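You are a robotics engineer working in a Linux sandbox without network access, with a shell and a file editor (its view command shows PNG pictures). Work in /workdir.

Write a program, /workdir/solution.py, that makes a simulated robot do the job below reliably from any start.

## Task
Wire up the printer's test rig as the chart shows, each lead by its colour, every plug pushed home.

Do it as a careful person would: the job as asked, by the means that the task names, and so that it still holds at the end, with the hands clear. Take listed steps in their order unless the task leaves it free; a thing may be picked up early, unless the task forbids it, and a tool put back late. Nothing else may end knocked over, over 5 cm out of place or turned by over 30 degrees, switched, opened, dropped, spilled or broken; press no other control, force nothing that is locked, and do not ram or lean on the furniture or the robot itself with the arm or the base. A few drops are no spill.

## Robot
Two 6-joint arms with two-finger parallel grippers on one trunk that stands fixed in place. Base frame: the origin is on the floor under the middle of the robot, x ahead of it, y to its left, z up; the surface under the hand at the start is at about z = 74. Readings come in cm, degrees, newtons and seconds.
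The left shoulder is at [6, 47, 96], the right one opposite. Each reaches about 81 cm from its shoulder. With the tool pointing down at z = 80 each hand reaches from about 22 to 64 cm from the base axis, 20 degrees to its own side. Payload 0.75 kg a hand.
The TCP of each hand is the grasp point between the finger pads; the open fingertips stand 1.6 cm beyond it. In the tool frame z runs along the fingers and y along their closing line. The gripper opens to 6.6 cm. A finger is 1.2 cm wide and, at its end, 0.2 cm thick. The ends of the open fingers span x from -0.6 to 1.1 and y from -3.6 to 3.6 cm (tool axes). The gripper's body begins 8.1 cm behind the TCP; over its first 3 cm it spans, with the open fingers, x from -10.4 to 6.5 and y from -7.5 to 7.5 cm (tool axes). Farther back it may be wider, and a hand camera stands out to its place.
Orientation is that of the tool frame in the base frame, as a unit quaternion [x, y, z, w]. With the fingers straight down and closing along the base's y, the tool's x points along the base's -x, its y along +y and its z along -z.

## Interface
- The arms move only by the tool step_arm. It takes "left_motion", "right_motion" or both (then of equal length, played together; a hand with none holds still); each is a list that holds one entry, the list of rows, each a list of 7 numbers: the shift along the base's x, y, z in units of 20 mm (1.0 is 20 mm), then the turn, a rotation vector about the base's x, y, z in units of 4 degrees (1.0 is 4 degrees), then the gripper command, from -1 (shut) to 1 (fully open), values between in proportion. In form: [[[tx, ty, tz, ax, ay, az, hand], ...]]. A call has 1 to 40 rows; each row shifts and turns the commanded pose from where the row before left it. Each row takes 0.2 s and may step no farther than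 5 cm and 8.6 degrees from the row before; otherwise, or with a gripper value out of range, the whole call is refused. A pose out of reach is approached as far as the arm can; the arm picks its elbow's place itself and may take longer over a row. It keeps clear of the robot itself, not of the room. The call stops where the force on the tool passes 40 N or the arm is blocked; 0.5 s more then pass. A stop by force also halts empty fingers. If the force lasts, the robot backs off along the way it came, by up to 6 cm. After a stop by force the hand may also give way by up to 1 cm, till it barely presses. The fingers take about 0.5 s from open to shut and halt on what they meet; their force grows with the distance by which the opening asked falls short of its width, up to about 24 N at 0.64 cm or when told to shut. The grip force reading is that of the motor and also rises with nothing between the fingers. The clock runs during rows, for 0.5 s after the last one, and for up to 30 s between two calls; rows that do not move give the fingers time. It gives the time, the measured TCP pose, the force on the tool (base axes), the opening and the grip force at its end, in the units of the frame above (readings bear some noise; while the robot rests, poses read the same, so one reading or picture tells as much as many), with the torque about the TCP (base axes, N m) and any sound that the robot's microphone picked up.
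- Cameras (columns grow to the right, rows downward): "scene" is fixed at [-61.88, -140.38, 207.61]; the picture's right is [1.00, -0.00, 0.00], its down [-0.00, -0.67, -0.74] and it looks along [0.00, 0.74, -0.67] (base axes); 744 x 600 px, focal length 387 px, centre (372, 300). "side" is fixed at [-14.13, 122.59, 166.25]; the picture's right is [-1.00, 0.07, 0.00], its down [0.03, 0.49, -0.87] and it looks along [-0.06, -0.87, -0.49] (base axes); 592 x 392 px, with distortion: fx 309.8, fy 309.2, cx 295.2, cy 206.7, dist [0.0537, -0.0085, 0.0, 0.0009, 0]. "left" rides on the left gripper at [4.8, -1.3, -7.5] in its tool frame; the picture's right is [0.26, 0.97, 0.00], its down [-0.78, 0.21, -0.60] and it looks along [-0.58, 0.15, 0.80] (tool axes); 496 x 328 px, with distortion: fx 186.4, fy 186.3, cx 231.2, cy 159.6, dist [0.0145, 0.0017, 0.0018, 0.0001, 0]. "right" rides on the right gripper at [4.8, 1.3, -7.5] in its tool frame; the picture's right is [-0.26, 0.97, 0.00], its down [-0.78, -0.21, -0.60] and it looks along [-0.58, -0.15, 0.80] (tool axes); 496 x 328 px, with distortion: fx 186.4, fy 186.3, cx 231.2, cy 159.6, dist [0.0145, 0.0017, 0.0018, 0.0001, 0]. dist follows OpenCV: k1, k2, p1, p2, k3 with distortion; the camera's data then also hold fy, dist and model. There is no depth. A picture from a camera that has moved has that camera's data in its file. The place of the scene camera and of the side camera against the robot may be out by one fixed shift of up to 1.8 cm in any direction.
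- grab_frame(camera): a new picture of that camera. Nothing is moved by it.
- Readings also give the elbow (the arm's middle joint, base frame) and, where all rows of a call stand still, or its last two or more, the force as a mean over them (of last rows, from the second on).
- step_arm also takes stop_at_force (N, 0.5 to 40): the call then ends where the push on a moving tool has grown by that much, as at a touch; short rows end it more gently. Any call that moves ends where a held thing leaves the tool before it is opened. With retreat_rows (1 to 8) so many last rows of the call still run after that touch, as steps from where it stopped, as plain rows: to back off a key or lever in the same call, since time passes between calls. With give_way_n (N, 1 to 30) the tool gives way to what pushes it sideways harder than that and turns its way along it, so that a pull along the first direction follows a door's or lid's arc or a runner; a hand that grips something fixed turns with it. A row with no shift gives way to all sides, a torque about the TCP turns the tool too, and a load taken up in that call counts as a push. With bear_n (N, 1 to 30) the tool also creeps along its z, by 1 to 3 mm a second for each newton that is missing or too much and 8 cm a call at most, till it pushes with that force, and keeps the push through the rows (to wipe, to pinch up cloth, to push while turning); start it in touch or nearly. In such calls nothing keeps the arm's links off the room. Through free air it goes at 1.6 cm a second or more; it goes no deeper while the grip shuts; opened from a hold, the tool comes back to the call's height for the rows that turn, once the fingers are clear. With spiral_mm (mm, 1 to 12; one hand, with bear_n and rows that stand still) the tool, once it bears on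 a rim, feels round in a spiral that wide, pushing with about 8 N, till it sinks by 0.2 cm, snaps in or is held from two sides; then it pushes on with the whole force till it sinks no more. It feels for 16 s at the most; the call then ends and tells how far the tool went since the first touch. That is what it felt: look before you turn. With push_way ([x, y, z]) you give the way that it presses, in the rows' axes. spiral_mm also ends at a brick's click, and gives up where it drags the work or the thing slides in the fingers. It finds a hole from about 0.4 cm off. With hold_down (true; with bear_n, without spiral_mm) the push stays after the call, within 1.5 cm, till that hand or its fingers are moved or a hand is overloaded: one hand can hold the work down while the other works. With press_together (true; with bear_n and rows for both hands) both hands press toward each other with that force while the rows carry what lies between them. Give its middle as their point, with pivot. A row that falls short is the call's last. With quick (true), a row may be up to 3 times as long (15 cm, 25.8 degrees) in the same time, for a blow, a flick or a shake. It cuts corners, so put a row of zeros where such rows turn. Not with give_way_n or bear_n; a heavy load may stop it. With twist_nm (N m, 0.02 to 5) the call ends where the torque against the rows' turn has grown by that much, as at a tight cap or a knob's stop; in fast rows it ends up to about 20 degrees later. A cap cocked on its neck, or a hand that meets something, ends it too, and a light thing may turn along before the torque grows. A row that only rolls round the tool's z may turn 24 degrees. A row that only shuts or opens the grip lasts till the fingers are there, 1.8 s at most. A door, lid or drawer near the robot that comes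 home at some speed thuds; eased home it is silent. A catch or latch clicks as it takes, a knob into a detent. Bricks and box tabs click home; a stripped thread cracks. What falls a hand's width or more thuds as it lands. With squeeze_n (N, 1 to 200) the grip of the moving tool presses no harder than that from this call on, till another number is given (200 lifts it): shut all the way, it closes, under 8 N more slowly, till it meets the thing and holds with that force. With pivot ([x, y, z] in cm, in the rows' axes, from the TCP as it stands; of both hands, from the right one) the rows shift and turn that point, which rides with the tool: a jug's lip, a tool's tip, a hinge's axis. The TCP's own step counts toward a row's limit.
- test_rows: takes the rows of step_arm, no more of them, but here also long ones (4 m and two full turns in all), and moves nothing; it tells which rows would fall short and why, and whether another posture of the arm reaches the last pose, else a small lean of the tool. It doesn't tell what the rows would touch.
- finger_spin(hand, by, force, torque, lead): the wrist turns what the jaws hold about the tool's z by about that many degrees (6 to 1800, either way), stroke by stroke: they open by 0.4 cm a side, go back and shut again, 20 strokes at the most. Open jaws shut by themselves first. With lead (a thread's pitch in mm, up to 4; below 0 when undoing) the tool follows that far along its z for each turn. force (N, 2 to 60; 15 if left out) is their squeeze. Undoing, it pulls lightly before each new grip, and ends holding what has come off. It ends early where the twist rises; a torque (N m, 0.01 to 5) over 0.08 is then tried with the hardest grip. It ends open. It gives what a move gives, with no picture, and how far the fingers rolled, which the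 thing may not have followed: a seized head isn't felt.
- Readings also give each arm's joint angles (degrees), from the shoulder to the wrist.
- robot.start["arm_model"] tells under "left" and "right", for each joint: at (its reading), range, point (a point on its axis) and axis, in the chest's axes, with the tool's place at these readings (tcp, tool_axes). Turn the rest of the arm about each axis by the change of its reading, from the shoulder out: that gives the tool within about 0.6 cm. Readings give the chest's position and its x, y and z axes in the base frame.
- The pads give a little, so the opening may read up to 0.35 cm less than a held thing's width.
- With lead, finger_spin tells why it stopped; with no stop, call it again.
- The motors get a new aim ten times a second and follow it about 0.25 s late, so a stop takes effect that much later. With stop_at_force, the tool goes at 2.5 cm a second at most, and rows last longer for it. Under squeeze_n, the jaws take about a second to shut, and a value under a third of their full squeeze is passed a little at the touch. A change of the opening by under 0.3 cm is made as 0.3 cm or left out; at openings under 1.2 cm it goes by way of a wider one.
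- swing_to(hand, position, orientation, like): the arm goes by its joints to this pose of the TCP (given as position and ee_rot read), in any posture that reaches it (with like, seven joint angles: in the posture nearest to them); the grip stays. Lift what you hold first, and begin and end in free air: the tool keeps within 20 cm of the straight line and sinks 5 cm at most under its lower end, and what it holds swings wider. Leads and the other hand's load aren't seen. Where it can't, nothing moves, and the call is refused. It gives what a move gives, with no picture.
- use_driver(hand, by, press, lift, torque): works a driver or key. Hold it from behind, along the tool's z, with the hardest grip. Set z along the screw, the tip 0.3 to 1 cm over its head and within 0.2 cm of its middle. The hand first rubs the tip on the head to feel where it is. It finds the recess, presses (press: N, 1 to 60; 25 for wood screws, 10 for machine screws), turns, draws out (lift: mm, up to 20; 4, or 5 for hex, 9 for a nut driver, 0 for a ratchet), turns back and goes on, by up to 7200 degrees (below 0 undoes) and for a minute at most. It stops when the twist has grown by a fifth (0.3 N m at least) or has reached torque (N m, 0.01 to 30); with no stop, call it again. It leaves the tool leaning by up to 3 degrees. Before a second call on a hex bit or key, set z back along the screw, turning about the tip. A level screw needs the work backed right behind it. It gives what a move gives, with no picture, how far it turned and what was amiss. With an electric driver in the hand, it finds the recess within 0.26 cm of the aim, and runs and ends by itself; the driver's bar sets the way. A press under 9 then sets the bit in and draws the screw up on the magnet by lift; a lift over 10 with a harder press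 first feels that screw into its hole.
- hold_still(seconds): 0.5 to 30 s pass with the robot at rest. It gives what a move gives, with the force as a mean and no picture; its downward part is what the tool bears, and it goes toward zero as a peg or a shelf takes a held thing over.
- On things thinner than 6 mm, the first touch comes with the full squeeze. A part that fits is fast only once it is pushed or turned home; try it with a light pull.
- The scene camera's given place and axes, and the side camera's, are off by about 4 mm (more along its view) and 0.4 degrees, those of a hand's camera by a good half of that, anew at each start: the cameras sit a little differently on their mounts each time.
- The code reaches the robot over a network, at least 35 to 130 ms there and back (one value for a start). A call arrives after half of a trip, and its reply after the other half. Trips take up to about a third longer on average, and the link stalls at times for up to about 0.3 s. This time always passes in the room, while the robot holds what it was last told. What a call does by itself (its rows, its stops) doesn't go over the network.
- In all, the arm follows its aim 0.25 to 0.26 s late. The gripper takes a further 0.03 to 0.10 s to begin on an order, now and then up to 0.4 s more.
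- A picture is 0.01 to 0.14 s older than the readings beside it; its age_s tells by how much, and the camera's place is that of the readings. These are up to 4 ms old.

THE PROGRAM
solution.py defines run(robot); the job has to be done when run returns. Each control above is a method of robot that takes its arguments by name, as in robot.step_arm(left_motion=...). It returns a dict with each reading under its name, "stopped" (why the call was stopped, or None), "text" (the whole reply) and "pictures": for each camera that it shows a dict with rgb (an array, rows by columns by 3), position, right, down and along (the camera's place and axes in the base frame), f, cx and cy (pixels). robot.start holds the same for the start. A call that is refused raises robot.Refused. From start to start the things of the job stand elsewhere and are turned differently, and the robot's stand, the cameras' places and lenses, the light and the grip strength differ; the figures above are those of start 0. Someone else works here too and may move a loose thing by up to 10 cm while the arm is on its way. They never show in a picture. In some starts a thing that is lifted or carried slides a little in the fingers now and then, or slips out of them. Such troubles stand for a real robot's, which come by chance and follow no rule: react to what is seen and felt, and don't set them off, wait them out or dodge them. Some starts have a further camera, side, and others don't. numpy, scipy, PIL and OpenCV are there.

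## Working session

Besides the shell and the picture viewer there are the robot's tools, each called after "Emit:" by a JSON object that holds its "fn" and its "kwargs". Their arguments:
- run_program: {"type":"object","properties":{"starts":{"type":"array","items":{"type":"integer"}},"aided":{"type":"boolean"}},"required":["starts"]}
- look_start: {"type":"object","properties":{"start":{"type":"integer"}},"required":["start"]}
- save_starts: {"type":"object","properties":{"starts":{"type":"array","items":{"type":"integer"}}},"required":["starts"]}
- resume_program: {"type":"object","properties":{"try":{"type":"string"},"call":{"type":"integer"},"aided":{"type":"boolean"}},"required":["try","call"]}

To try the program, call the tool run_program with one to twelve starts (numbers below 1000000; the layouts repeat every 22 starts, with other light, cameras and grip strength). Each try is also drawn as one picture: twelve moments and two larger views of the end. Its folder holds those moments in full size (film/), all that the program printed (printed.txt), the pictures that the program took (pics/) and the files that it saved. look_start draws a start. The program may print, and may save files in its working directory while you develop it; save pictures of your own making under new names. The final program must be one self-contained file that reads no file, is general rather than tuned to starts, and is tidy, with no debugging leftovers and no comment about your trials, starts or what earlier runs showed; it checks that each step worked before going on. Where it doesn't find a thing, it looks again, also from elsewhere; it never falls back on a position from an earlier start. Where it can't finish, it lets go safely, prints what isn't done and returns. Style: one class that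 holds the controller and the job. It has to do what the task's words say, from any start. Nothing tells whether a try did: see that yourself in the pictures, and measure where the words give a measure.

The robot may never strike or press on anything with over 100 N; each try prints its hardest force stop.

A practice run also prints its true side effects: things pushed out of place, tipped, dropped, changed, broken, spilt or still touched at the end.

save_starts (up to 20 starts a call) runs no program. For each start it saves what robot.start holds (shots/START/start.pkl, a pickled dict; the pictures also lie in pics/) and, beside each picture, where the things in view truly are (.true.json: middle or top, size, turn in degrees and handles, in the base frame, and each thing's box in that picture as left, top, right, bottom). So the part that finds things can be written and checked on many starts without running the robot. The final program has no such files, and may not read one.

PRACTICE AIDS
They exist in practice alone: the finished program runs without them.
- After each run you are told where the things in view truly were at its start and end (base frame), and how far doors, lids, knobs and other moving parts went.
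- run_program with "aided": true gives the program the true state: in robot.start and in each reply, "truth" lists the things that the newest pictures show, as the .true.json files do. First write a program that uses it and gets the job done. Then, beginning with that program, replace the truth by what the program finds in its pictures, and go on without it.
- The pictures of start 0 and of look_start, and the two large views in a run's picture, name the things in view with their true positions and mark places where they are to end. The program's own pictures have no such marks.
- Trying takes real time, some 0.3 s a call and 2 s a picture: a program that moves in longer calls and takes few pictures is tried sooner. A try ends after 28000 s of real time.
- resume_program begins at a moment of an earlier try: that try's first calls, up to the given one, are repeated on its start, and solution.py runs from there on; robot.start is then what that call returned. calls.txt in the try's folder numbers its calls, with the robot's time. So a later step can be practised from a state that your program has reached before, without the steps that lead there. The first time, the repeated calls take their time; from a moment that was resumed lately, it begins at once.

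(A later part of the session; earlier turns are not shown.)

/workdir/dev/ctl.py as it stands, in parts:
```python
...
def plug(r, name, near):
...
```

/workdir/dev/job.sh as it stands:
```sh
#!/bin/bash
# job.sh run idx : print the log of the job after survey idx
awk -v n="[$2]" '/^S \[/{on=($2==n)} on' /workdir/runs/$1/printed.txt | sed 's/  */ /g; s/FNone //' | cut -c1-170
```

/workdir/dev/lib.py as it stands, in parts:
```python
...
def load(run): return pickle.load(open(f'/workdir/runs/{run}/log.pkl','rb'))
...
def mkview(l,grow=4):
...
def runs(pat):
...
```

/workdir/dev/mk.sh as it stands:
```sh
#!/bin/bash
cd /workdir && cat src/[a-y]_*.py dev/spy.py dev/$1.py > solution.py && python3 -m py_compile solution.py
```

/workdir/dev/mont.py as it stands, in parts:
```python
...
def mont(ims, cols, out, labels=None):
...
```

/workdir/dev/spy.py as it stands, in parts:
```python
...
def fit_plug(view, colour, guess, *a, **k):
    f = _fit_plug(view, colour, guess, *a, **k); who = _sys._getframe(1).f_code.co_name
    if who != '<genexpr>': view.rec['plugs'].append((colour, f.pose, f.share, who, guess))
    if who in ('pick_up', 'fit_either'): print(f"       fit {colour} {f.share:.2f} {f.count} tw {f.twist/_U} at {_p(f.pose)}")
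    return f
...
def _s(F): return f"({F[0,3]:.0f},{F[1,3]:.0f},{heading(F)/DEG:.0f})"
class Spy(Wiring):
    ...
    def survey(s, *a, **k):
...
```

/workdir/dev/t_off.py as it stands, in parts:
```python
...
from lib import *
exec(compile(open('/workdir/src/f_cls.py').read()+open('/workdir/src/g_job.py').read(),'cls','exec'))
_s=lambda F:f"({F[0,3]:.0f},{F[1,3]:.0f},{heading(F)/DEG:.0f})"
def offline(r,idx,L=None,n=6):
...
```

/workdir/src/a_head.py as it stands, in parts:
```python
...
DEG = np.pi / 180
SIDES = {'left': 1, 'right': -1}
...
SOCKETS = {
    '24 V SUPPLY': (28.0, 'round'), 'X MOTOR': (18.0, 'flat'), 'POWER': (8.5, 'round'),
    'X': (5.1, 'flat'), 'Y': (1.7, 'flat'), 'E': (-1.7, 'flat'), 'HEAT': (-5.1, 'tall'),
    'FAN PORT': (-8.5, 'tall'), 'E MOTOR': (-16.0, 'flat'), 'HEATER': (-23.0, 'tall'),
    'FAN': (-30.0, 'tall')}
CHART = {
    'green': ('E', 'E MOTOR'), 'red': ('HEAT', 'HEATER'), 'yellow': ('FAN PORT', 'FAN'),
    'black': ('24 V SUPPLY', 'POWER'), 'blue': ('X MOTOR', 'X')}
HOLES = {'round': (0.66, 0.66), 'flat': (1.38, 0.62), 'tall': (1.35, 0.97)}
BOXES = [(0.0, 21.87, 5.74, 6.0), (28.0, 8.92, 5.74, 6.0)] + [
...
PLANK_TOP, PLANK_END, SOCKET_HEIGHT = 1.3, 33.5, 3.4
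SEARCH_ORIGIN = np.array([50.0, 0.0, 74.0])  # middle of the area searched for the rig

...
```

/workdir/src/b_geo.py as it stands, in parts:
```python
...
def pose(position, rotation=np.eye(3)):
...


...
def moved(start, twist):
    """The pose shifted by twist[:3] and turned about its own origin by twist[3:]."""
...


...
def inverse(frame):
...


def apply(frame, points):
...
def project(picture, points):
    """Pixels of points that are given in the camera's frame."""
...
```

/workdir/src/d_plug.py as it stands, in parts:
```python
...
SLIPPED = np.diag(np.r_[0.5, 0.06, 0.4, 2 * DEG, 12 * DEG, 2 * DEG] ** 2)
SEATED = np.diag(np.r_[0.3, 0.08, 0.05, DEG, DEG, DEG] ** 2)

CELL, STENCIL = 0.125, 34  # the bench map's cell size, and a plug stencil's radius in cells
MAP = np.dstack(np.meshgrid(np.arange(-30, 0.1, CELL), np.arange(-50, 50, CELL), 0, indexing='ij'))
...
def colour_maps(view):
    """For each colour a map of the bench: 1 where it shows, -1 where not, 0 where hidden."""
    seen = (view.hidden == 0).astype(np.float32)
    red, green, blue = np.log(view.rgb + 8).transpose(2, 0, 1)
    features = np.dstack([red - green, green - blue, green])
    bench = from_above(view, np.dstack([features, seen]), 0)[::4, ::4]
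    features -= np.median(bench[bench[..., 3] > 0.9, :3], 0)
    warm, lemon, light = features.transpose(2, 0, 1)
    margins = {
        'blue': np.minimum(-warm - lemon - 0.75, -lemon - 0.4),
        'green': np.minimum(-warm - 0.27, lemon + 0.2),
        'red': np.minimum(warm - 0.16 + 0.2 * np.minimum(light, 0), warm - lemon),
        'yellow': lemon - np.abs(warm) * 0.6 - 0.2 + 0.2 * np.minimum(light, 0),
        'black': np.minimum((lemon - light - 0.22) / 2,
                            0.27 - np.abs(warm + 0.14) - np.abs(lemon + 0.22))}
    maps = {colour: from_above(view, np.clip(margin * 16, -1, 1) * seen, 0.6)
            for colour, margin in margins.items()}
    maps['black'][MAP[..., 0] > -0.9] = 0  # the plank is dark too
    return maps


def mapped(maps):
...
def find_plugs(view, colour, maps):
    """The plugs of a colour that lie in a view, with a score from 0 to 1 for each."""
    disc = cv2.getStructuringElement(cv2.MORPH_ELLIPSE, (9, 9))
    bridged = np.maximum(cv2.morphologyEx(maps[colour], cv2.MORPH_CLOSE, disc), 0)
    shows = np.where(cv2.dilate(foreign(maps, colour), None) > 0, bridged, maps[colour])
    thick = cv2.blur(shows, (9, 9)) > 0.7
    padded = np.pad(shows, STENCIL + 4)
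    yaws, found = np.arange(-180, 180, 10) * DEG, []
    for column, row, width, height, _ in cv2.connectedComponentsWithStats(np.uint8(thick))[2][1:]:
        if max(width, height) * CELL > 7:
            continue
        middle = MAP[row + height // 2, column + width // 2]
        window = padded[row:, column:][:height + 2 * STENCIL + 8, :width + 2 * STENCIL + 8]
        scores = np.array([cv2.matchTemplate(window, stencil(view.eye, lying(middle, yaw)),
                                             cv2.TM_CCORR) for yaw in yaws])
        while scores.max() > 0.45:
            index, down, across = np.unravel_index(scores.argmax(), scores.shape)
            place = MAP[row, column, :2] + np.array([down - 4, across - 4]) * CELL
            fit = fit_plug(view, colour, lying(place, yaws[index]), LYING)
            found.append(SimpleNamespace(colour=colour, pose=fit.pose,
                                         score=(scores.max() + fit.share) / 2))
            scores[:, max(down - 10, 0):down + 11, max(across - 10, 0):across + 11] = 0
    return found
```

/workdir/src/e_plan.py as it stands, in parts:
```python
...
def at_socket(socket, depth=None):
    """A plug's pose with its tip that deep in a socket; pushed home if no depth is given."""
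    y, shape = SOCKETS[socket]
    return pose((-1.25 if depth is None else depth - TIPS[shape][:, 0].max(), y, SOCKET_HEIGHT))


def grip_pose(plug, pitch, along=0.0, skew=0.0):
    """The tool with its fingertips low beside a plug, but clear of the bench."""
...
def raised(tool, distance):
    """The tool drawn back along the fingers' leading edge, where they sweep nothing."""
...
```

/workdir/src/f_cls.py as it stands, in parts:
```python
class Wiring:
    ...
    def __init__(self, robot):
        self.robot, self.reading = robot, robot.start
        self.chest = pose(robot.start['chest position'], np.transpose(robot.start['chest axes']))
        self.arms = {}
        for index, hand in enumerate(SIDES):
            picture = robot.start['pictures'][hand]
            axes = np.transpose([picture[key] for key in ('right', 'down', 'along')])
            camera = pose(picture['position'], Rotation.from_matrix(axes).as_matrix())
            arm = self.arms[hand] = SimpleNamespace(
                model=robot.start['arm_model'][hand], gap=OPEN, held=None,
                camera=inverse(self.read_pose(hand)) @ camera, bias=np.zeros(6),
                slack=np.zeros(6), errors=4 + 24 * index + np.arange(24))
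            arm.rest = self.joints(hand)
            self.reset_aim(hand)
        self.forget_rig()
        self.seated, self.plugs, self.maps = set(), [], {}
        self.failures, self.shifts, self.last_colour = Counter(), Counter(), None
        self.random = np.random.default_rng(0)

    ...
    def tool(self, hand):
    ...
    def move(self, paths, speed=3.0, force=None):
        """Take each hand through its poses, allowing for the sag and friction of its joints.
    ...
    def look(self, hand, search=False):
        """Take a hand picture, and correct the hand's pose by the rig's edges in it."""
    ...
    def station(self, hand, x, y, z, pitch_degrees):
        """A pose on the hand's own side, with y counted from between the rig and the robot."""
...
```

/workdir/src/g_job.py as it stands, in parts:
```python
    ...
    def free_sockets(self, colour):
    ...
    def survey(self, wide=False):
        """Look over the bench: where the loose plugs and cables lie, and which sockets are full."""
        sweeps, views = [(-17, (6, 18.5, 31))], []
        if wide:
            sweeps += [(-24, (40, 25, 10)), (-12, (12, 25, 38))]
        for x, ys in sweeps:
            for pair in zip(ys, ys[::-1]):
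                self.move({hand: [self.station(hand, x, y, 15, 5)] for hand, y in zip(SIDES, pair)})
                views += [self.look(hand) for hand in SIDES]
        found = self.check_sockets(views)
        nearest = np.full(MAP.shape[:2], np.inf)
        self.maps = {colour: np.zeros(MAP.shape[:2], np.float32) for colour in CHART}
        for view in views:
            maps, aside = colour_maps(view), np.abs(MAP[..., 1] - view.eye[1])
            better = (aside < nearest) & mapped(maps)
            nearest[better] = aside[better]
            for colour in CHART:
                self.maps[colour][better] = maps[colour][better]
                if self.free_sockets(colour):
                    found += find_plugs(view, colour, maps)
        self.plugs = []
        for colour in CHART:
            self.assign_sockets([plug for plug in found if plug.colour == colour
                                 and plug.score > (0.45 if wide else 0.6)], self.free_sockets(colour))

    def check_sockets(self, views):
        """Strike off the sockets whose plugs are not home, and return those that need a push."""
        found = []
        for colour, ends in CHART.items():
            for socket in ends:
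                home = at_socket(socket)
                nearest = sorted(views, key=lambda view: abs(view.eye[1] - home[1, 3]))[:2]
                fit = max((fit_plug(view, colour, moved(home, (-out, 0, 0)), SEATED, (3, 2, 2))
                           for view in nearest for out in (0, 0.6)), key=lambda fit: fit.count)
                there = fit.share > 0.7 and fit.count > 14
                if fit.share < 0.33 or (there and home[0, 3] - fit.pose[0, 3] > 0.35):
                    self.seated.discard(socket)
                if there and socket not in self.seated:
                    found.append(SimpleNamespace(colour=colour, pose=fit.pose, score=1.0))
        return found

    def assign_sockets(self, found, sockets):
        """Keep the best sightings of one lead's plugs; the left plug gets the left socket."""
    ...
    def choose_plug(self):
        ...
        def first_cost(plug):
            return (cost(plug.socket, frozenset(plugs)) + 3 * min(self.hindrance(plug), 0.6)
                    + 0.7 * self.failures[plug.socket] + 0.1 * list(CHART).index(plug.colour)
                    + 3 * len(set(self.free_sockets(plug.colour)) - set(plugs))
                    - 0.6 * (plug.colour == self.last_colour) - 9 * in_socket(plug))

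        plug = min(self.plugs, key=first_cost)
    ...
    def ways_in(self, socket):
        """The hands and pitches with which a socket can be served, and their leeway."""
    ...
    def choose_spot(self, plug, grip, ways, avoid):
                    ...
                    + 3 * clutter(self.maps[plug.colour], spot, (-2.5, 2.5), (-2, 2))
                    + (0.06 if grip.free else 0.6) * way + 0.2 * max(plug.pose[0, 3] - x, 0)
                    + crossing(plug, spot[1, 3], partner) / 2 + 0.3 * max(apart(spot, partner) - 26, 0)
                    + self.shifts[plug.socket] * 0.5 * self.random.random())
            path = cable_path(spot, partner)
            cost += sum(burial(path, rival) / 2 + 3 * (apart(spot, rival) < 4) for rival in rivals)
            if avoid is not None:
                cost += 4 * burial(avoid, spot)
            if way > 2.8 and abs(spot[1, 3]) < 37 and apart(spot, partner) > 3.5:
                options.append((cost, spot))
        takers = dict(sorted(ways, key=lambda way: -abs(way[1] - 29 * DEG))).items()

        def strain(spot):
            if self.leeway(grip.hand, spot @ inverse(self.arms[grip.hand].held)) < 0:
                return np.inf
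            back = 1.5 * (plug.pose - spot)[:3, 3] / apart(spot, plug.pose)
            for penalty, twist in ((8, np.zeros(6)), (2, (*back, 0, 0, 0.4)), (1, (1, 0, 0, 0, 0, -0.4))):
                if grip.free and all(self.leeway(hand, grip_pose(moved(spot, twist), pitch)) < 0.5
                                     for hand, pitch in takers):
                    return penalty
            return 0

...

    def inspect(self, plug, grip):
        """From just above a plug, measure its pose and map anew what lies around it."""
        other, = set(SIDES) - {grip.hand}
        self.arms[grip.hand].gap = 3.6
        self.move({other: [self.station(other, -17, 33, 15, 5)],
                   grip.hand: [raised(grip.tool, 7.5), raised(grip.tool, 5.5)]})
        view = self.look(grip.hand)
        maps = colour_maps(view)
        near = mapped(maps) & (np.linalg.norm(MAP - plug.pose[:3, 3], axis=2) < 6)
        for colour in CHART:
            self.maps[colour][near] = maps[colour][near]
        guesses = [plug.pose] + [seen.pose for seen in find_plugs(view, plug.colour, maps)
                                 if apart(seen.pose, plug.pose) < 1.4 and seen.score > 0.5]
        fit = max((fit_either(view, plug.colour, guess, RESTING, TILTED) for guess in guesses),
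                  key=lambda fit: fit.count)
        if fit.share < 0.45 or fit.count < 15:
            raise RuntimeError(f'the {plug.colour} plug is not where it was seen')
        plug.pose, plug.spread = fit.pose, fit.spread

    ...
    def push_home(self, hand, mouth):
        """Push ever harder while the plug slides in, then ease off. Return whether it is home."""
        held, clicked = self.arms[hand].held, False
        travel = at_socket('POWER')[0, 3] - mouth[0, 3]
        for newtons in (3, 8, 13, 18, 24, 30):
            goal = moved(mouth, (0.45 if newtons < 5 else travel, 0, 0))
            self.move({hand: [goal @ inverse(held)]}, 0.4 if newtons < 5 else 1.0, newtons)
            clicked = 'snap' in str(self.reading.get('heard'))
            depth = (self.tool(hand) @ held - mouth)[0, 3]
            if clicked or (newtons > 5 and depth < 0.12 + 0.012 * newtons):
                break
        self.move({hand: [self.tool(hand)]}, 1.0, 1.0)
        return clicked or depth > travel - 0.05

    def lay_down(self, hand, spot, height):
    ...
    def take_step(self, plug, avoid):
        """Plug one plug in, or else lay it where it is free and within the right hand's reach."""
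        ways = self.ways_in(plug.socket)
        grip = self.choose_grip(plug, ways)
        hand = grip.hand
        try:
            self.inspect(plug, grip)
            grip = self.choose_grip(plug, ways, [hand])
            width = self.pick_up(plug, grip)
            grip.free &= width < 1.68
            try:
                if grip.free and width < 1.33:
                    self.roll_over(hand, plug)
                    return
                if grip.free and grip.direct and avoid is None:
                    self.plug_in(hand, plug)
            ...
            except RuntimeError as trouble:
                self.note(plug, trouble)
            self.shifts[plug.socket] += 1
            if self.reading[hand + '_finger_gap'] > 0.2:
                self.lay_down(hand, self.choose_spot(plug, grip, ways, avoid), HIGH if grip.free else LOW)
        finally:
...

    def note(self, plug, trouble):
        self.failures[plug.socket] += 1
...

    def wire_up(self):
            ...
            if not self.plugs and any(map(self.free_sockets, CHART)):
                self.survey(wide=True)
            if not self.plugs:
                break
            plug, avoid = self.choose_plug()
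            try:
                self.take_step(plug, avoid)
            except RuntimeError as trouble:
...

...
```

```bash
cd /workdir && python3 - <<'E'
p='/workdir/src/g_job.py'; s=open(p).read()
s=s.replace('''        takers = dict(sorted(ways, key=lambda way: -abs(way[1] - 29 * DEG))).items()
''','').replace("for hand, pitch in takers","for hand, pitch in ways")
open(p,'w').write(s)
E
dev/mk.sh e9; cd dev; cat > t_lost.py <<'E'
# crops of plugs that the survey missed
from t_off import *
ims=[];lab=[]
for a in sys.argv[1:]:
    r,i=a.split(':'); i=int(i); L=load(r); w=offline(r,i,L); O=SEARCH_ORIGIN-w.error[:3]; O=np.array([48.15 if O[0]<50.6 else 53.15,round((O[1]-2)/5)*5+2,74]); T={}
    for l in L[i-5:i+1]:
        for t in l['truth'] or []:
            if 'plug' in t['name']: T[t['name'].split()[0],tuple((np.array(t['centre'])-O).round(1).tolist())]=t
    print(a,'in sockets',[(c,p[1]) for c,p in T if abs(p[2]-3.4)<.15 and p[0]>-1])
    for (c,p),t in T.items():
        if abs(p[2]-3.4)<.15 and p[0]>-1 or any(q.colour==c and np.linalg.norm(q.pose[:3,3]-p)<1.2 for q in w.plugs): continue
        print('  ',c,p,t['yaw']+90,t['tilt'])
        for v in sorted([mkview(l) for l in L[i-5:i+1]],key=lambda v:abs(v.eye[1]-p[1]))[:2]:
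            u=project(v.picture,apply(v.to_camera,p)); ims.append(cv2.resize(cv2.getRectSubPix(v.picture['rgb'],(72,72),tuple(u))[::-1,::-1],None,fx=3,fy=3,interpolation=cv2.INTER_CUBIC)); lab.append(a[9:]+c)
mont(ims,6,'/workdir/v/a.png',lab)
E
python3 t_lost.py 013_start0:69 013_start0:113 013_start0:139 013_start7:60 013_start7:139
```

```text
013_start0:69 in sockets [('black', 28.0), ('black', 8.5), ('green', -16.0), ('yellow', -8.5), ('yellow', -30.0)]
   green (-1.4, -16.6, 0.6) 57.0 90
013_start0:113 in sockets [('black', 8.5), ('green', -16.0), ('yellow', -8.5), ('yellow', -30.0)]
   black (-2.4, 30.0, 3.1) 41.0 92
   blue (-2.5, 28.8, 0.6) -7.0 90
   blue (-2.8, 29.3, 1.8) 14.0 90
013_start0:139 in sockets [('black', 8.5), ('red', -5.1), ('red', -23.0)]
   black (-2.4, 30.0, 3.1) 41.0 92
   blue (-2.5, 28.8, 0.6) -7.0 90
   blue (-2.8, 29.3, 1.8) 14.0 90
   green (-2.9, -9.4, 2.1) -3.0 92
   green (-1.9, -12.5, 0.6) -15.0 90
   yellow (-1.0, -8.3, 3.3) -8.0 92
   yellow (-2.0, -10.4, 0.7) -28.0 84
013_start7:60 in sockets [('black', 28.0), ('green', -16.0), ('red', -23.0)]
   black (-1.8, 5.4, 0.6) -23.0 90
013_start7:139 in sockets [('black', 28.0), ('green', -16.0), ('red', -23.0)]
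   black (-1.8, 5.4, 0.6) -23.0 90
   green (-1.0, -1.8, 3.4) 5.0 92
```

View /workdir/v/a.png

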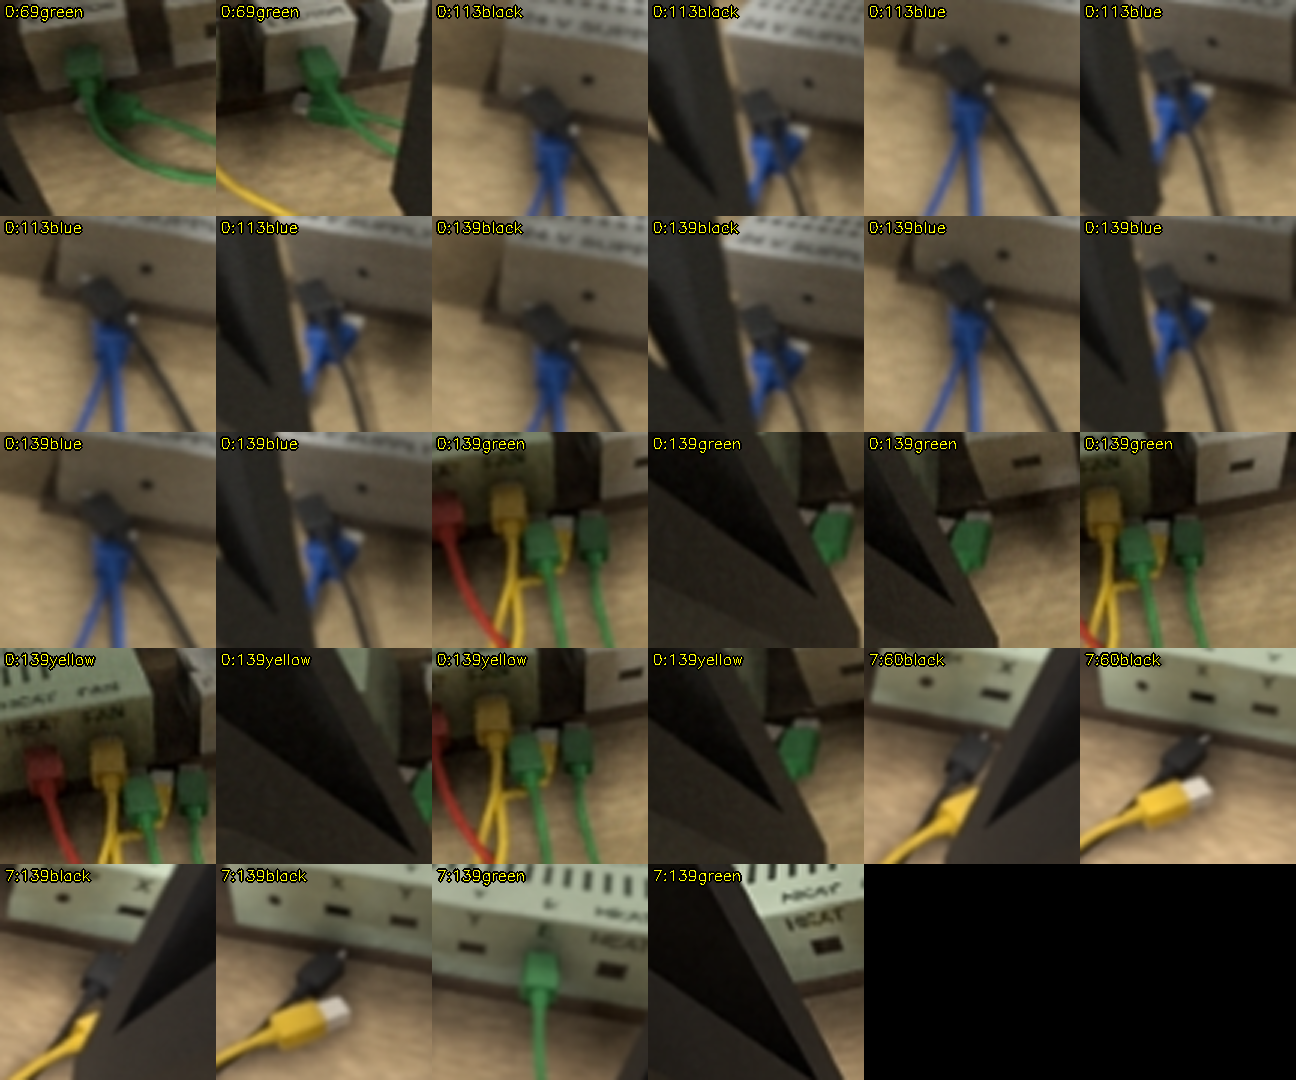

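```bash
cd /workdir/dev; cat > t_tl.py <<'E'
# timeline of plugs near sockets
from lib import *
for r in runs(sys.argv[1]):
    L=load(r); O=SEARCH_ORIGIN-L[-1]['error'][:3]; O=np.array([48.15 if O[0]<50.6 else 53.15,round((O[1]-2)/5)*5+2,74]); H={}
    for i,l in enumerate(L):
        for t in l['truth'] or []:
            p=np.array(t['centre'])-O
            if 'plug' in t['name'] and p[0]>-1.75 and abs(p[2]-3.4)<.4:
                s=min(SOCKETS,key=lambda s:abs(SOCKETS[s][0]-p[1])); k=f"{p[0]:.2f}/{p[1]-SOCKETS[s][0]:.1f}/{t['yaw']+90:.0f}/{t['tilt']}"
                if not H.get(s) or H[s][-1][1]!=k: H.setdefault(s,[]).append((i,k))
    print(r,'; '.join(s+' '+' '.join(f"[{i}]{k}" for i,k in h) for s,h in H.items() if len(sys.argv)>2 or len(h)>1 or not h[0][1].endswith('/0/90')), '| n',len(H))
E
python3 t_tl.py '01[23]_*' all; grep -h "heard" ../runs/01[23]*/printed.txt | grep -o "heard: [a-z ,]*" | sort | uniq -c; ./job.sh 013_start7 82 | tail -16
```

```text
012_start2 POWER [13]-0.95/0.1/-3/88 [30]-0.95/0.1/-2/88 [33]-0.95/0.0/-2/88 [35]-0.95/0.0/-2/89; E MOTOR [22]-0.85/0.0/0/91 [77]-0.85/0.0/0/90 [113]-0.95/0.0/0/90; X [35]-0.85/0.0/0/90; 24 V SUPPLY [44]-0.95/0.0/1/88 [52]-0.95/0.0/2/94 [58]-0.95/-0.1/4/94 [66]-0.95/-0.1/3/94; X MOTOR [67]-0.95/0.0/0/88; E [79]-0.85/-0.0/0/90 [129]-0.95/-0.0/0/90; HEAT [89]-0.75/0.0/0/89 [98]-0.75/0.0/0/90 [154]-0.75/0.0/1/90; HEATER [129]-0.65/0.0/0/90 | n 8
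012_start5 E MOTOR [14]-0.85/0.0/0/90; POWER [23]-0.85/0.0/0/89 [34]-0.85/0.0/0/90; X [36]-0.95/0.0/0/89 [127]-0.95/0.0/0/90; HEAT [53]-0.75/0.0/0/90 [103]-0.75/0.0/0/91; HEATER [62]-0.65/0.0/0/90 [104]-0.75/0.0/0/90; FAN [71]-0.65/0.0/0/90 [108]-0.75/0.0/0/90; E [80]-0.85/0.0/0/90; FAN PORT [119]-0.75/0.0/1/89; X MOTOR [129]-0.85/0.0/0/90; 24 V SUPPLY [142]-0.85/0.0/0/89 | n 10
013_start0 E MOTOR [27]-0.85/0.0/0/90 [133]-0.95/0.0/-1/103; POWER [37]-0.95/0.0/-1/91; 24 V SUPPLY [46]-0.85/0.0/0/91; FAN [55]-0.65/0.0/0/90; FAN PORT [64]-0.65/0.0/0/90 [134]-1.05/0.2/-8/92; HEAT [117]-0.65/0.0/0/90; HEATER [126]-0.75/0.0/-1/90 | n 7
013_start2 POWER [13]-0.85/0.0/0/88 [31]-0.85/0.0/0/89; E MOTOR [22]-0.95/0.0/1/88 [59]-0.95/0.0/0/88 [61]-0.95/0.0/0/89 [65]-0.95/0.0/-1/89 [82]-0.95/0.0/-1/90 [101]-0.95/0.0/0/90; X [32]-0.85/0.0/0/90; 24 V SUPPLY [41]-0.85/0.0/0/90 [49]-0.85/0.0/0/92; X MOTOR [51]-0.85/0.0/0/90; HEAT [74]-0.65/0.0/0/90; HEATER [83]-0.75/0.0/0/91; FAN [92]-0.75/0.0/0/88 [101]-0.75/0.0/0/89; FAN PORT [101]-0.75/-0.1/2/89 | n 9
013_start3 E MOTOR [13]-0.95/0.0/0/89 [55]-0.95/0.0/0/90 [63]-0.95/0.0/-1/90; E [22]-0.85/-0.0/0/90 [87]-0.95/-0.0/0/93 [107]-0.95/-0.0/0/92; HEATER [39]-0.65/0.0/0/90; HEAT [90]-0.75/0.0/-1/88 [107]-0.75/0.0/-1/91; POWER [99]-0.85/0.0/0/90; 24 V SUPPLY [116]-0.85/0.0/0/89 [140]-0.95/-0.2/9/89; X [132]-0.95/0.0/-2/89 | n 7
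013_start7 E MOTOR [13]-0.85/0.0/0/89 [30]-0.85/0.0/0/90 [76]-0.95/0.0/0/90 [102]-0.95/0.0/0/91; HEATER [30]-0.75/0.0/0/89 [63]-0.75/0.0/0/90; 24 V SUPPLY [39]-0.95/0.0/1/88 [55]-0.95/0.0/1/89; E [86]-1.05/0.1/-1/94 [94]-1.05/0.0/1/92 [102]-1.05/-0.1/5/92 | n 4
      3 heard: pop
      1 heard: pop, pop
     46 heard: snap
 plug_in err [ 0.06 -0.15 0.12] [-0.3 0.2 0.1] f [-7.5, 7.8, 2.0] g 1.5 tip [-1.64 -0.15 0.11]
 [85] check_held l fit 0.91 108 [ 0. 0.02 0.01 -0.07 0.01 -0.07]
 check_held green 1.00 48 tw [ 0.02 -0. 0.01 0.68 -0.97 1.41] at [-3.72 -1.84 3.54] ypr [ 1.5 -0.8 0.3]
 plug_in err [ 0.06 -0.14 0.15] [-0.1 -0.2 -0. ] f [-6.4, 7.6, 2.3] g 1.5 tip [-1.04 -0.14 0.16]
 plug_in err [-0.11 -0.07 0.02] [-0.1 -0.2 -0. ] f [-6.6, 6.7, 2.6] g 1.5 tip [-0.75 -0.07 0.03]
 plug_in err [0.07 0.09 0.03] [-0. -0. -0.1] f [-6.9, 6.7, 1.8] g 1.47 tip [-0.23 0.08 0.03]
 plug_in F2.0 err [-0.27 0.04 -0.08] [ 0.2 0.5 -0.2] f [-14.2, 8.4, 3.6] g 1.47 tip [ 0.17 0.03 -0.1 ]
 plug_in F10 err [-0.49 0.05 -0.1 ] [ 0.4 0.4 -0.4] f [-23.2, 6.2, 3.1] g 1.47 tip [ 0.35 0.04 -0.12]
 plug_in F18 err [-0.16 0.03 -0.08] [0.2 0.3 0. ] f [-25.5, 1.2, 4.0] g 1.47 tip [ 0.68 0.03 -0.09]
 !! ['stopped in row 3 (left hand): the arm was blocked; the commanded pose is now the measured one']
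 plug_in F24 err [-0.16 0.06 -0.05] [ 0.3 0.2 -0.1] f [-0.3, 0.8, 1.0] g 1.47 tip [ 0.69 0.06 -0.06]
 !! ['heard: snap', 'stopped in row 12 (left hand): the arm was blocked; the commanded pose is now the measured one']
 plug_in F30 err [-0.14 0.08 -0.06] [ 0. -0.3 -0.5] f [0.6, 0.3, -0.3] g 1.47 tip [ 0.72 0.06 -0.05]
 plug_in F1.0 err [-0.03 0.04 0.01] [-0.3 -0. -0.4] f [16.4, -16.0, -17.2] g 1.47 tip [ 0.69 0.08 -0.03]
 gap 2.4 2.37
 let_go err [0.33 0.22 1.19] [-0.7 -0.6 0.1] f [7.7, -7.9, -2.2] g 2.37 
```

```bash
cd /workdir && python3 - <<'E'
p='/workdir/src/g_job.py'; s=open(p).read()
s=s.replace('''            self.assign_sockets([plug for plug in found if plug.colour == colour
                                 and plug.score > (0.45 if wide else 0.6)], self.free_sockets(colour))''','''            self.assign_sockets([plug for plug in found if plug.colour == colour
                                 and plug.score > 0.45], self.free_sockets(colour))''')
s=s.replace('''                    + 3 * len(set(self.free_sockets(plug.colour)) - set(plugs))
''','''                    + 3 * len(set(self.free_sockets(plug.colour)) - set(plugs))
                    + 4 * max(0.7 - plug.score, 0) - np.interp(plug.pose[0, 3], (-7, -3), (0, 0.5))
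''')
s=s.replace('''        """Push ever harder while the plug slides in, then ease off. Return whether it is home."""
        held, clicked = self.arms[hand].held, False
        travel = at_socket('POWER')[0, 3] - mouth[0, 3]
        for newtons in (3, 8, 13, 18, 24, 30):
            goal = moved(mouth, (0.45 if newtons < 5 else travel, 0, 0))
            self.move({hand: [goal @ inverse(held)]}, 0.4 if newtons < 5 else 1.0, newtons)
            clicked = 'snap' in str(self.reading.get('heard'))
            depth = (self.tool(hand) @ held - mouth)[0, 3]
            if clicked or (newtons > 5 and depth < 0.12 + 0.012 * newtons):
                break
        self.move({hand: [self.tool(hand)]}, 1.0, 1.0)
        return clicked or depth > travel - 0.05
''','''        """Push ever harder until one step past the click, and ease off. Return if it is home."""
        held, home = self.arms[hand].held, False
        travel = HOME - mouth[0, 3]
        for newtons in (3, 8, 12, 16, 20, 25, 30):
            goal = moved(mouth, (0.45 if newtons < 5 else travel, 0, 0))
            depth = (self.tool(hand) @ held - mouth)[0, 3]
            if newtons > 5 or depth < 0.45:
                self.move({hand: [goal @ inverse(held)]}, 0.4 if newtons < 5 else 1.0, newtons)
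            depth = (self.tool(hand) @ held - mouth)[0, 3]
            if home or (newtons > 5 and depth < 0.14 + 0.008 * newtons):
                break
            home = 'snap' in str(self.reading.get('heard')) or (newtons > 18 and depth > travel - 0.05)
        self.move({hand: [self.tool(hand)]}, 1.0, 1.0)
        return home
''')
s=s.replace('''    def inspect(self, plug, grip):
        """From just above a plug, measure its pose and map anew what lies around it."""
        other, = set(SIDES) - {grip.hand}
        self.arms[grip.hand].gap = 3.6
        self.move({other: [self.station(other, -17, 33, 15, 5)],
                   grip.hand: [raised(grip.tool, 7.5), raised(grip.tool, 5.5)]})
        view = self.look(grip.hand)
''','''    def hover(self, hand, tool):
        """Take a picture from just above a grip, with the other hand out of the way."""
        other, = set(SIDES) - {hand}
        self.arms[hand].gap = 3.6
        self.move({other: [self.station(other, -17, 33, 15, 5)],
                   hand: [raised(tool, 7.5), raised(tool, 5.5)]})
        return self.look(hand)

    def inspect(self, plug, grip):
        """Measure a plug's pose from close by, and map anew what lies around it."""
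        view = self.hover(grip.hand, grip.tool)
''')
s=s.replace('''    def note(self''','''    def find_proud_plugs(self):
        """Look closely at each plug in its socket, and list those that stand out of it."""
        for colour, socket in sorted(ENDS, key=lambda end: SOCKETS[end[1]][0]):
            ways, home = self.ways_in(socket), at_socket(socket)
            hand, pitch = max(ways, key=ways.get)
            fit = fit_plug(self.hover(hand, raised(grip_pose(home, pitch), 1.5)), colour, home, SEATED)
            if HOME - fit.pose[0, 3] > 0.12 + 0.1 * self.pushes[socket]:
                self.pushes[socket] += 1
                self.seated.remove(socket)
                self.plugs.append(
                    SimpleNamespace(colour=colour, socket=socket, pose=fit.pose, score=1.0))
                return

    def note(self''')
s=s.replace('''                self.survey(wide=True)
            if not self.plugs:
                break
''','''                self.survey(wide=True)
            elif not self.plugs:
                self.find_proud_plugs()
            if not self.plugs:
                break
''')
s=s.replace('''                self.note(plug, trouble)

    def run(self):''','''                self.note(plug, trouble)
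        self.move({hand: [self.station(hand, -17, 25, 18, 5)] for hand in SIDES})

    def run(self):''')
s=s.replace('''        for colour, ends in CHART.items():
            for socket in ends:
                home = at_socket(socket)
                nearest = sorted(views, key=lambda view: abs(view.eye[1] - home[1, 3]))[:2]
                fit = max((fit_plug(view, colour, moved(home, (-out, 0, 0)), SEATED, (3, 2, 2))
                           for view in nearest for out in (0, 0.6)), key=lambda fit: fit.count)
                there = fit.share > 0.7 and fit.count > 14
                if fit.share < 0.33 or (there and home[0, 3] - fit.pose[0, 3] > 0.35):
                    self.seated.discard(socket)
                if there and socket not in self.seated:
                    found.append(SimpleNamespace(colour=colour, pose=fit.pose, score=1.0))
''','''        for colour, socket in ENDS:
            home = at_socket(socket)
            nearest = sorted(views, key=lambda view: abs(view.eye[1] - home[1, 3]))[:2]
            fit = max((fit_plug(view, colour, moved(home, (-out, 0, 0)), SEATED, (3, 2, 2))
                       for view in nearest for out in (0, 0.6)), key=lambda fit: fit.count)
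            there = fit.share > 0.7 and fit.count > 14
            if fit.share < 0.33 or (there and HOME - fit.pose[0, 3] > 0.35):
                self.seated.discard(socket)
            if there and socket not in self.seated:
                found.append(SimpleNamespace(colour=colour, pose=fit.pose, score=1.0))
''')
open(p,'w').write(s)
p='/workdir/src/a_head.py'; s=open(p).read()
s=s.replace("HOLES = {","ENDS = [(colour, socket) for colour, sockets in CHART.items() for socket in sockets]\nHOLES = {")
s=s.replace("SEARCH_ORIGIN =","HOME = -1.25  # x of a plug that is pushed home\nSEARCH_ORIGIN =")
open(p,'w').write(s)
p='/workdir/src/e_plan.py'; s=open(p).read(); s=s.replace("pose((-1.25 if","pose((HOME if"); open(p,'w').write(s)
p='/workdir/src/d_plug.py'; s=open(p).read(); s=s.replace("0.3, 0.08, 0.05, DEG, DEG, DEG]","0.3, 0.1, 0.05, DEG, 2 * DEG, 3 * DEG]"); open(p,'w').write(s)
p='/workdir/src/f_cls.py'; s=open(p).read(); s=s.replace("self.failures, self.shifts, self.last_colour = Counter(), Counter(), None\n        self.random =","self.failures, self.shifts, self.pushes = Counter(), Counter(), Counter()\n        self.last_colour, self.random = None,"); open(p,'w').write(s)
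p='/workdir/dev/spy.py'; s=open(p).read(); s=s.replace("if who in ('pick_up', 'fit_either')","if who in ('pick_up', 'fit_either', 'find_proud_plugs')"); open(p,'w').write(s)
E
dev/mk.sh e9; cd dev; python3 - <<'E'
from t_off import *
from t_off import _s
for r,i in (('013_start0',69),('013_start0',113),('013_start0',139),('013_start7',60),('013_start7',139)):
    w=offline(r,i); print(r,i,10-len(w.seated),[f"{p.colour}{_s(p.pose)}{p.score:.2f}" for p in w.plugs])
E
```

```text
013_start0 69 5 ['green(-2,-17,58)0.57', 'red(-5,-28,9)0.78', 'red(-5,-33,8)0.90', 'blue(-4,34,11)0.79', 'blue(-3,29,9)0.71']
013_start0 113 6 ['green(-2,-17,58)0.61', 'red(-6,-28,7)0.74', 'red(-5,-33,8)0.90']
013_start0 139 7 ['green(-2,-10,0)0.54', 'green(-2,-12,-17)0.58', 'yellow(-5,-7,175)0.50', 'yellow(-9,-6,-18)0.57']
013_start7 60 7 ['green(-13,-6,61)0.81', 'red(-11,-10,54)0.88', 'yellow(-6,6,-46)0.81', 'yellow(-7,-10,-41)0.87', 'blue(-8,33,-17)0.82', 'blue(-10,28,-17)0.81']
013_start7 139 6 ['red(-9,-9,32)0.90', 'yellow(-6,6,-48)0.82', 'yellow(-14,-8,-51)0.88', 'blue(-8,33,-16)0.82', 'blue(-10,28,-16)0.82']
```

```bash
cd /workdir/dev; cat > t_map.py <<'E'
from t_off import *
COL=dict(blue=(40,90,255),green=(0,170,0),red=(255,0,0),yellow=(240,200,0),black=(0,0,0)); ims=[]
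for a in sys.argv[2:]:
    r,i=a.split(':'); w=offline(r,int(i)); im=np.full(MAP.shape,150,np.uint8); im[mapped(w.maps)]=235
    for c in ('black','blue','green','red','yellow'): im[w.maps[c]>0]=COL[c]
    for p in w.plugs: cv2.circle(im,np.int32((p.pose[:3,3]-MAP[0,0])[1::-1]/CELL),14,(255,0,255),1)
    ims.append(cv2.resize(im[:20:-1,-60:60:-1],None,fx=.75,fy=.75,interpolation=cv2.INTER_AREA))
mont(ims,int(sys.argv[1]),'/workdir/v/a.png',[a[4:] for a in sys.argv[2:]])
E
python3 t_map.py 2 013_start7:60 013_start0:9 013_start3:84 012_start5:9
```

```text
(no output)
```

View /workdir/v/a.png

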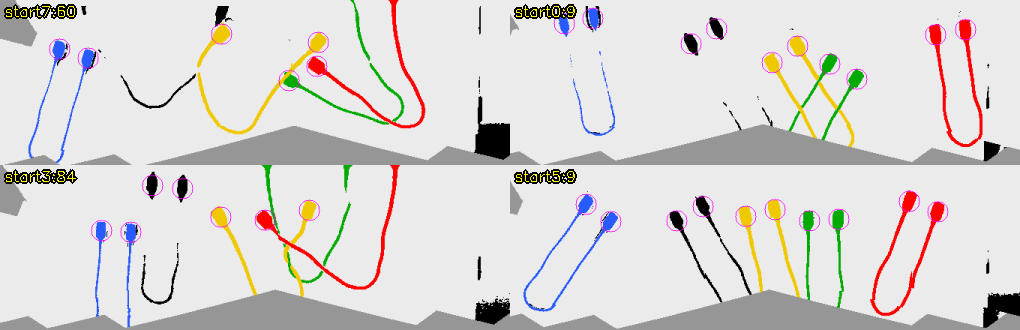

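```bash
cd /workdir && python3 - <<'E'
p='/workdir/src/d_plug.py'; s=open(p).read()
s=s.replace('''0.2 * np.minimum(light, 0),
        'black': np.minimum((lemon - light - 0.22) / 2,
                            0.27 - np.abs(warm + 0.14) - np.abs(lemon + 0.22))}
''','''0.2 * np.minimum(light, 0)}
    neutral = 0.27 - np.abs(warm + 0.14) - np.abs(lemon + 0.22)
    coloured = cv2.dilate(np.max(list(margins.values()), 0), np.ones((9, 9)))
    thin_line = cv2.morphologyEx(light, cv2.MORPH_BLACKHAT, np.ones((5, 5))) - 0.17
    margins['black'] = np.maximum(np.minimum((lemon - light - 0.22) / 2, neutral),
                                  np.minimum(thin_line, -coloured))
''').replace("MAP[..., 0] > -0.9","MAP[..., 0] > -0.8").replace("while scores.max() > 0.45","while scores.max() > 0.38")
open(p,'w').write(s)
E
cd dev; python3 t_map.py 2 013_start7:60 013_start0:9 013_start3:84 012_start5:9 013_start2:97 012_start5:124;  python3 - <<'E'
from t_off import *
from t_off import _s
for r,i in (('013_start0',69),('013_start0',113),('013_start7',60),('013_start7',139),('013_start0',9),('012_start5',9)):
    w=offline(r,i); print(r,i,10-len(w.seated),[f"{p.colour}{_s(p.pose)}{p.score:.2f}" for p in w.plugs if p.score<.75 or p.colour=='black'])
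E
```

```text
013_start0 69 5 ['green(-2,-17,58)0.57', 'blue(-3,29,9)0.70']
013_start0 113 6 ['green(-2,-17,58)0.61', 'red(-6,-28,7)0.74', 'blue(-12,45,-99)0.53', 'blue(-3,29,15)0.57']
013_start7 60 7 ['black(-2,6,-18)0.56']
013_start7 139 6 ['black(-2,6,-18)0.61']
013_start0 9 10 ['black(-7,12,31)0.79', 'black(-5,8,29)0.84', 'blue(-3,29,12)0.72']
012_start5 9 10 ['black(-9,15,29)0.86', 'black(-7,10,28)0.86']
```

View /workdir/v/a.png

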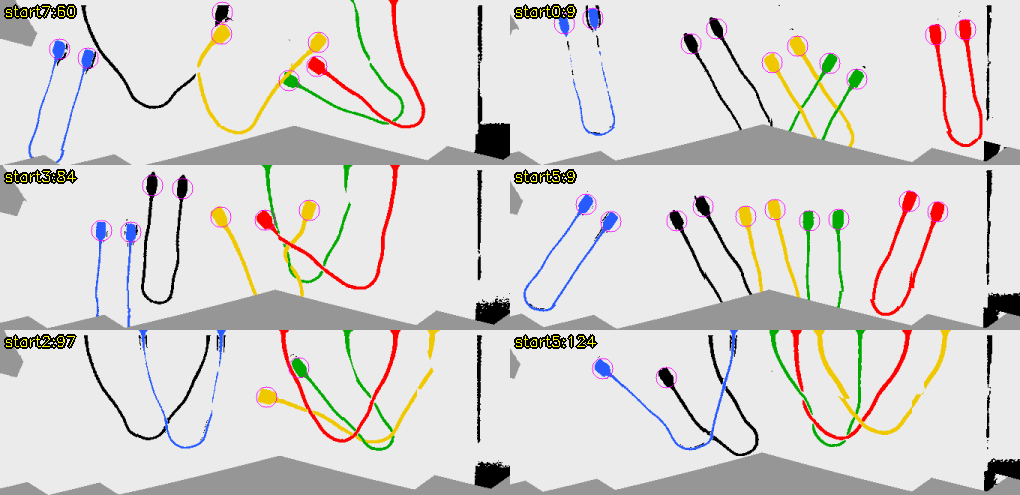

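```bash
cd /workdir && python3 - <<'E'
p='/workdir/src/g_job.py'; s=open(p).read()
s=s.replace('''        self.plugs = []
        for colour in CHART:
            self.assign_sockets([plug for plug in found if plug.colour == colour
                                 and plug.score > 0.45], self.free_sockets(colour))''','''        # Beyond the rig's ends lie other small parts, so only a clear sighting counts there.
        found = [plug for plug in found if plug.score > (0.45 if abs(plug.pose[1, 3]) < 35 else 0.68)]
        self.plugs = []
        for colour in CHART:
            self.assign_sockets([plug for plug in found if plug.colour == colour],
                                self.free_sockets(colour))''').replace("abs(spot[1, 3]) < 37","abs(spot[1, 3]) < 34.5")
open(p,'w').write(s)
E
dev/mk.sh e9
```

```text
(no output)
```

Emit:
{"fn": "run_program", "kwargs": {"starts": [0,2,3,7], "aided": true}}

```text
start 0: the program ran to its end; ended at 1439 s after 1189 calls; force stops 4, the hardest at 61 N; side effects: none; picture: runs/014_start0/film.png
truly, at the start (base frame, cm): black lead middle [37.4, 6.6, 74.3]; black plug middle [46.2, 14.7, 74.6], turned -59.0 degrees; black plug middle [48.7, 10.4, 74.6], turned -59.0 degrees; blue lead middle [38.7, 31.0, 74.3]; blue plug middle [49.7, 35.7, 74.6], turned -79.0 degrees; blue plug middle [50.6, 30.8, 74.6], turned -79.0 degrees; green lead middle [31.6, -5.3, 74.4]; green plug middle [42.9, -8.9, 74.6], turned -121.0 degrees; green plug middle [40.3, -13.4, 74.6], turned -121.0 degrees; red lead middle [36.8, -30.5, 74.3]; red plug middle [48.1, -26.2, 74.6], turned -81.0 degrees; red plug middle [48.8, -31.1, 74.6], turned -81.0 degrees; yellow lead middle [34.6, -7.1, 74.4]; yellow plug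 middle [43.2, 1.2, 74.6], turned -60.0 degrees; yellow plug middle [46.0, -3.0, 74.6], turned -58.0 degrees; thumb nut middle [41.5, 47.0, 74.5], turned -90.0 degrees
truly, at the end (base frame, cm): black lead middle [41.7, 20.2, 75.9]; black plug middle [52.3, 30.0, 77.4], turned -90.0 degrees; black plug middle [52.2, 10.5, 77.4], turned -91.0 degrees; blue lead middle [41.0, 13.7, 75.7]; blue plug middle [52.2, 20.0, 77.4], turned -90.0 degrees; blue plug middle [52.2, 7.1, 77.4], turned -90.0 degrees; green lead middle [45.1, -19.6, 76.1]; green plug middle [52.2, -14.0, 77.3], turned -90.0 degrees; red lead middle [45.4, -16.6, 76.1]; red plug middle [52.4, -3.1, 77.4], turned -90.0 degrees; red plug middle [52.4, -21.0, 77.4], turned -90.0 degrees; yellow lead middle [42.5, -16.6, 76.0]; yellow plug middle [52.4, -6.5, 77.4], turned -89.0 degrees; yellow plug middle [52.5, -28.0, 77.4], turned -91.0 degrees; thumb nut middle [41.5, 47.0, 74.5], turned -90.0 degrees; carriage wheel middle [33.0, 50.0, 74.5], turned -90.0 degrees

start 2: the program ran to its end; ended at 563 s after 430 calls; force stops 0; side effects: none; picture: runs/014_start2/film.png
truly, at the start (base frame, cm): black lead middle [28.9, 22.6, 74.3]; black plug middle [40.8, 23.0, 74.6], turned -100.0 degrees; black plug middle [39.9, 18.1, 74.6], turned -100.0 degrees; blue lead middle [29.9, 32.5, 74.3]; blue plug middle [40.4, 38.0, 74.6], turned -75.0 degrees; blue plug middle [41.8, 33.2, 74.6], turned -75.0 degrees; green lead middle [27.2, -1.8, 74.3]; green plug middle [38.9, -2.3, 74.6], turned -104.0 degrees; green plug middle [37.8, -7.4, 74.6], turned -107.0 degrees; red lead middle [29.9, -11.4, 74.3]; red plug middle [41.4, -15.2, 74.6], turned -120.0 degrees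; red plug middle [38.9, -19.5, 74.6], turned -120.0 degrees; yellow lead middle [29.3, 2.3, 74.4]; yellow plug middle [39.5, 8.6, 74.6], turned -71.0 degrees; yellow plug middle [41.3, 4.0, 74.6], turned -70.0 degrees; thumb nut middle [36.5, 52.0, 74.5], turned -90.0 degrees
truly, at the end (base frame, cm): black lead middle [36.7, 25.2, 75.7]; black plug middle [47.3, 35.0, 77.4], turned -89.0 degrees; black plug middle [47.3, 15.5, 77.4], turned -90.0 degrees; blue lead middle [36.0, 18.6, 75.8]; blue plug middle [47.3, 25.0, 77.4], turned -90.0 degrees; blue plug middle [47.2, 12.1, 77.4], turned -91.0 degrees; green lead middle [36.8, -3.9, 75.8]; green plug middle [47.2, 5.3, 77.4], turned -89.0 degrees; green plug middle [47.3, -9.0, 77.4], turned -90.0 degrees; red lead middle [36.6, -7.5, 76.0]; red plug middle [47.5, 1.9, 77.4], turned -90.0 degrees; red plug middle [47.4, -16.0, 77.4], turned -90.0 degrees; yellow lead middle [37.6, -10.1, 75.9]; yellow plug middle [47.4, -1.5, 77.4], turned -90.0 degrees; yellow plug middle [47.4, -23.0, 77.4], turned -90.0 degrees; star nut middle [40.5, -41.5, 74.6], turned -70.0 degrees

start 3: the program ran to its end; ended at 597 s after 468 calls; force stops 1, the hardest at 40 N; side effects: none; picture: runs/014_start3/film.png
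truly, at the start (base frame, cm): black lead middle [38.3, 22.7, 74.3]; black plug middle [50.2, 24.1, 74.6], turned -95.0 degrees; black plug middle [49.7, 19.1, 74.6], turned -96.0 degrees; blue lead middle [30.9, 30.8, 74.3]; blue plug middle [42.6, 32.7, 74.6], turned -93.0 degrees; blue plug middle [42.4, 27.7, 74.6], turned -93.0 degrees; green lead middle [28.8, 3.5, 74.3]; green plug middle [40.3, 6.5, 74.6], turned -88.0 degrees; green plug middle [40.5, 1.5, 74.6], turned -88.0 degrees; red lead middle [31.2, -23.8, 74.3]; red plug middle [40.9, -16.6, 74.6], turned -66.0 degrees; red plug middle [43.0, -21.2, 74.6], turned -66.0 degrees; yellow lead middle [35.6, 6.0, 74.5]; yellow plug middle [45.0, 13.3, 74.6], turned -65.0 degrees; yellow plug middle [47.1, 8.8, 74.6], turned -65.0 degrees; thumb nut middle [41.5, 52.0, 74.5], turned -90.0 degrees
truly, at the end (base frame, cm): black lead middle [41.8, 24.2, 75.9]; black plug middle [52.3, 35.0, 77.4], turned -89.0 degrees; black plug middle [52.2, 15.5, 77.4], turned -91.0 degrees; blue lead middle [41.3, 20.0, 75.9]; blue plug middle [52.3, 25.0, 77.4], turned -90.0 degrees; blue plug middle [52.2, 12.1, 77.4], turned -91.0 degrees; green lead middle [44.0, -5.7, 76.4]; green plug middle [52.2, 5.2, 77.4], turned -87.0 degrees; green plug middle [52.2, -9.0, 77.4], turned -89.0 degrees; red lead middle [42.1, -9.1, 75.9]; red plug middle [52.4, 1.9, 77.4], turned -90.0 degrees; red plug middle [52.5, -16.0, 77.4], turned -90.0 degrees; yellow lead middle [43.3, -9.7, 77.0]; yellow plug middle [52.4, -1.5, 77.4], turned -89.0 degrees; yellow plug middle [52.4, -23.0, 77.4], turned -92.0 degrees; star nut middle [45.5, -41.5, 74.6], turned -70.0 degrees

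start 7: the program ran to its end; ended at 786 s after 620 calls; force stops 1, the hardest at 40 N; side effects: none; picture: runs/014_start7/film.png
truly, at the start (base frame, cm): black lead middle [38.1, 16.3, 74.4]; black plug middle [48.0, 22.8, 74.6], turned -68.0 degrees; black plug middle [50.0, 18.2, 74.6], turned -68.0 degrees; blue lead middle [33.5, 45.6, 74.3]; blue plug middle [45.3, 44.6, 74.6], turned -107.0 degrees; blue plug middle [43.8, 39.8, 74.6], turned -107.0 degrees; green lead middle [28.2, -4.6, 74.3]; green plug middle [37.9, 2.2, 74.6], turned -67.0 degrees; green plug middle [39.9, -2.4, 74.6], turned -67.0 degrees; red lead middle [37.9, -17.6, 74.3]; red plug middle [49.0, -13.0, 74.6], turned -79.0 degrees; red plug middle [50.0, -17.9, 74.6], turned -79.0 degrees; yellow lead middle [35.3, 12.0, 74.3]; yellow plug middle [47.3, 13.1, 74.6], turned -96.0 degrees; yellow plug middle [46.7, 8.1, 74.6], turned -96.0 degrees; star nut middle [45.5, -36.5, 74.6], turned -70.0 degrees
truly, at the end (base frame, cm): black lead middle [41.9, 29.3, 75.7]; black plug middle [52.2, 40.0, 77.4], turned -89.0 degrees; black plug middle [52.3, 20.5, 77.4], turned -89.0 degrees; blue lead middle [41.0, 23.5, 75.8]; blue plug middle [52.2, 30.0, 77.4], turned -90.0 degrees; blue plug middle [52.2, 17.1, 77.4], turned -90.0 degrees; green lead middle [42.9, 0.9, 76.0]; green plug middle [52.2, 10.3, 77.4], turned -90.0 degrees; green plug middle [52.3, -4.0, 77.4], turned -90.0 degrees; red lead middle [41.6, -2.2, 75.7]; red plug middle [52.4, 6.9, 77.4], turned -90.0 degrees; red plug middle [52.4, -11.0, 77.4], turned -90.0 degrees; yellow lead middle [42.1, -6.4, 75.9]; yellow plug middle [52.4, 3.6, 77.4], turned -91.0 degrees; yellow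 plug middle [52.5, -18.0, 77.4], turned -90.0 degrees; star nut middle [45.5, -36.5, 74.6], turned -70.0 degrees
```

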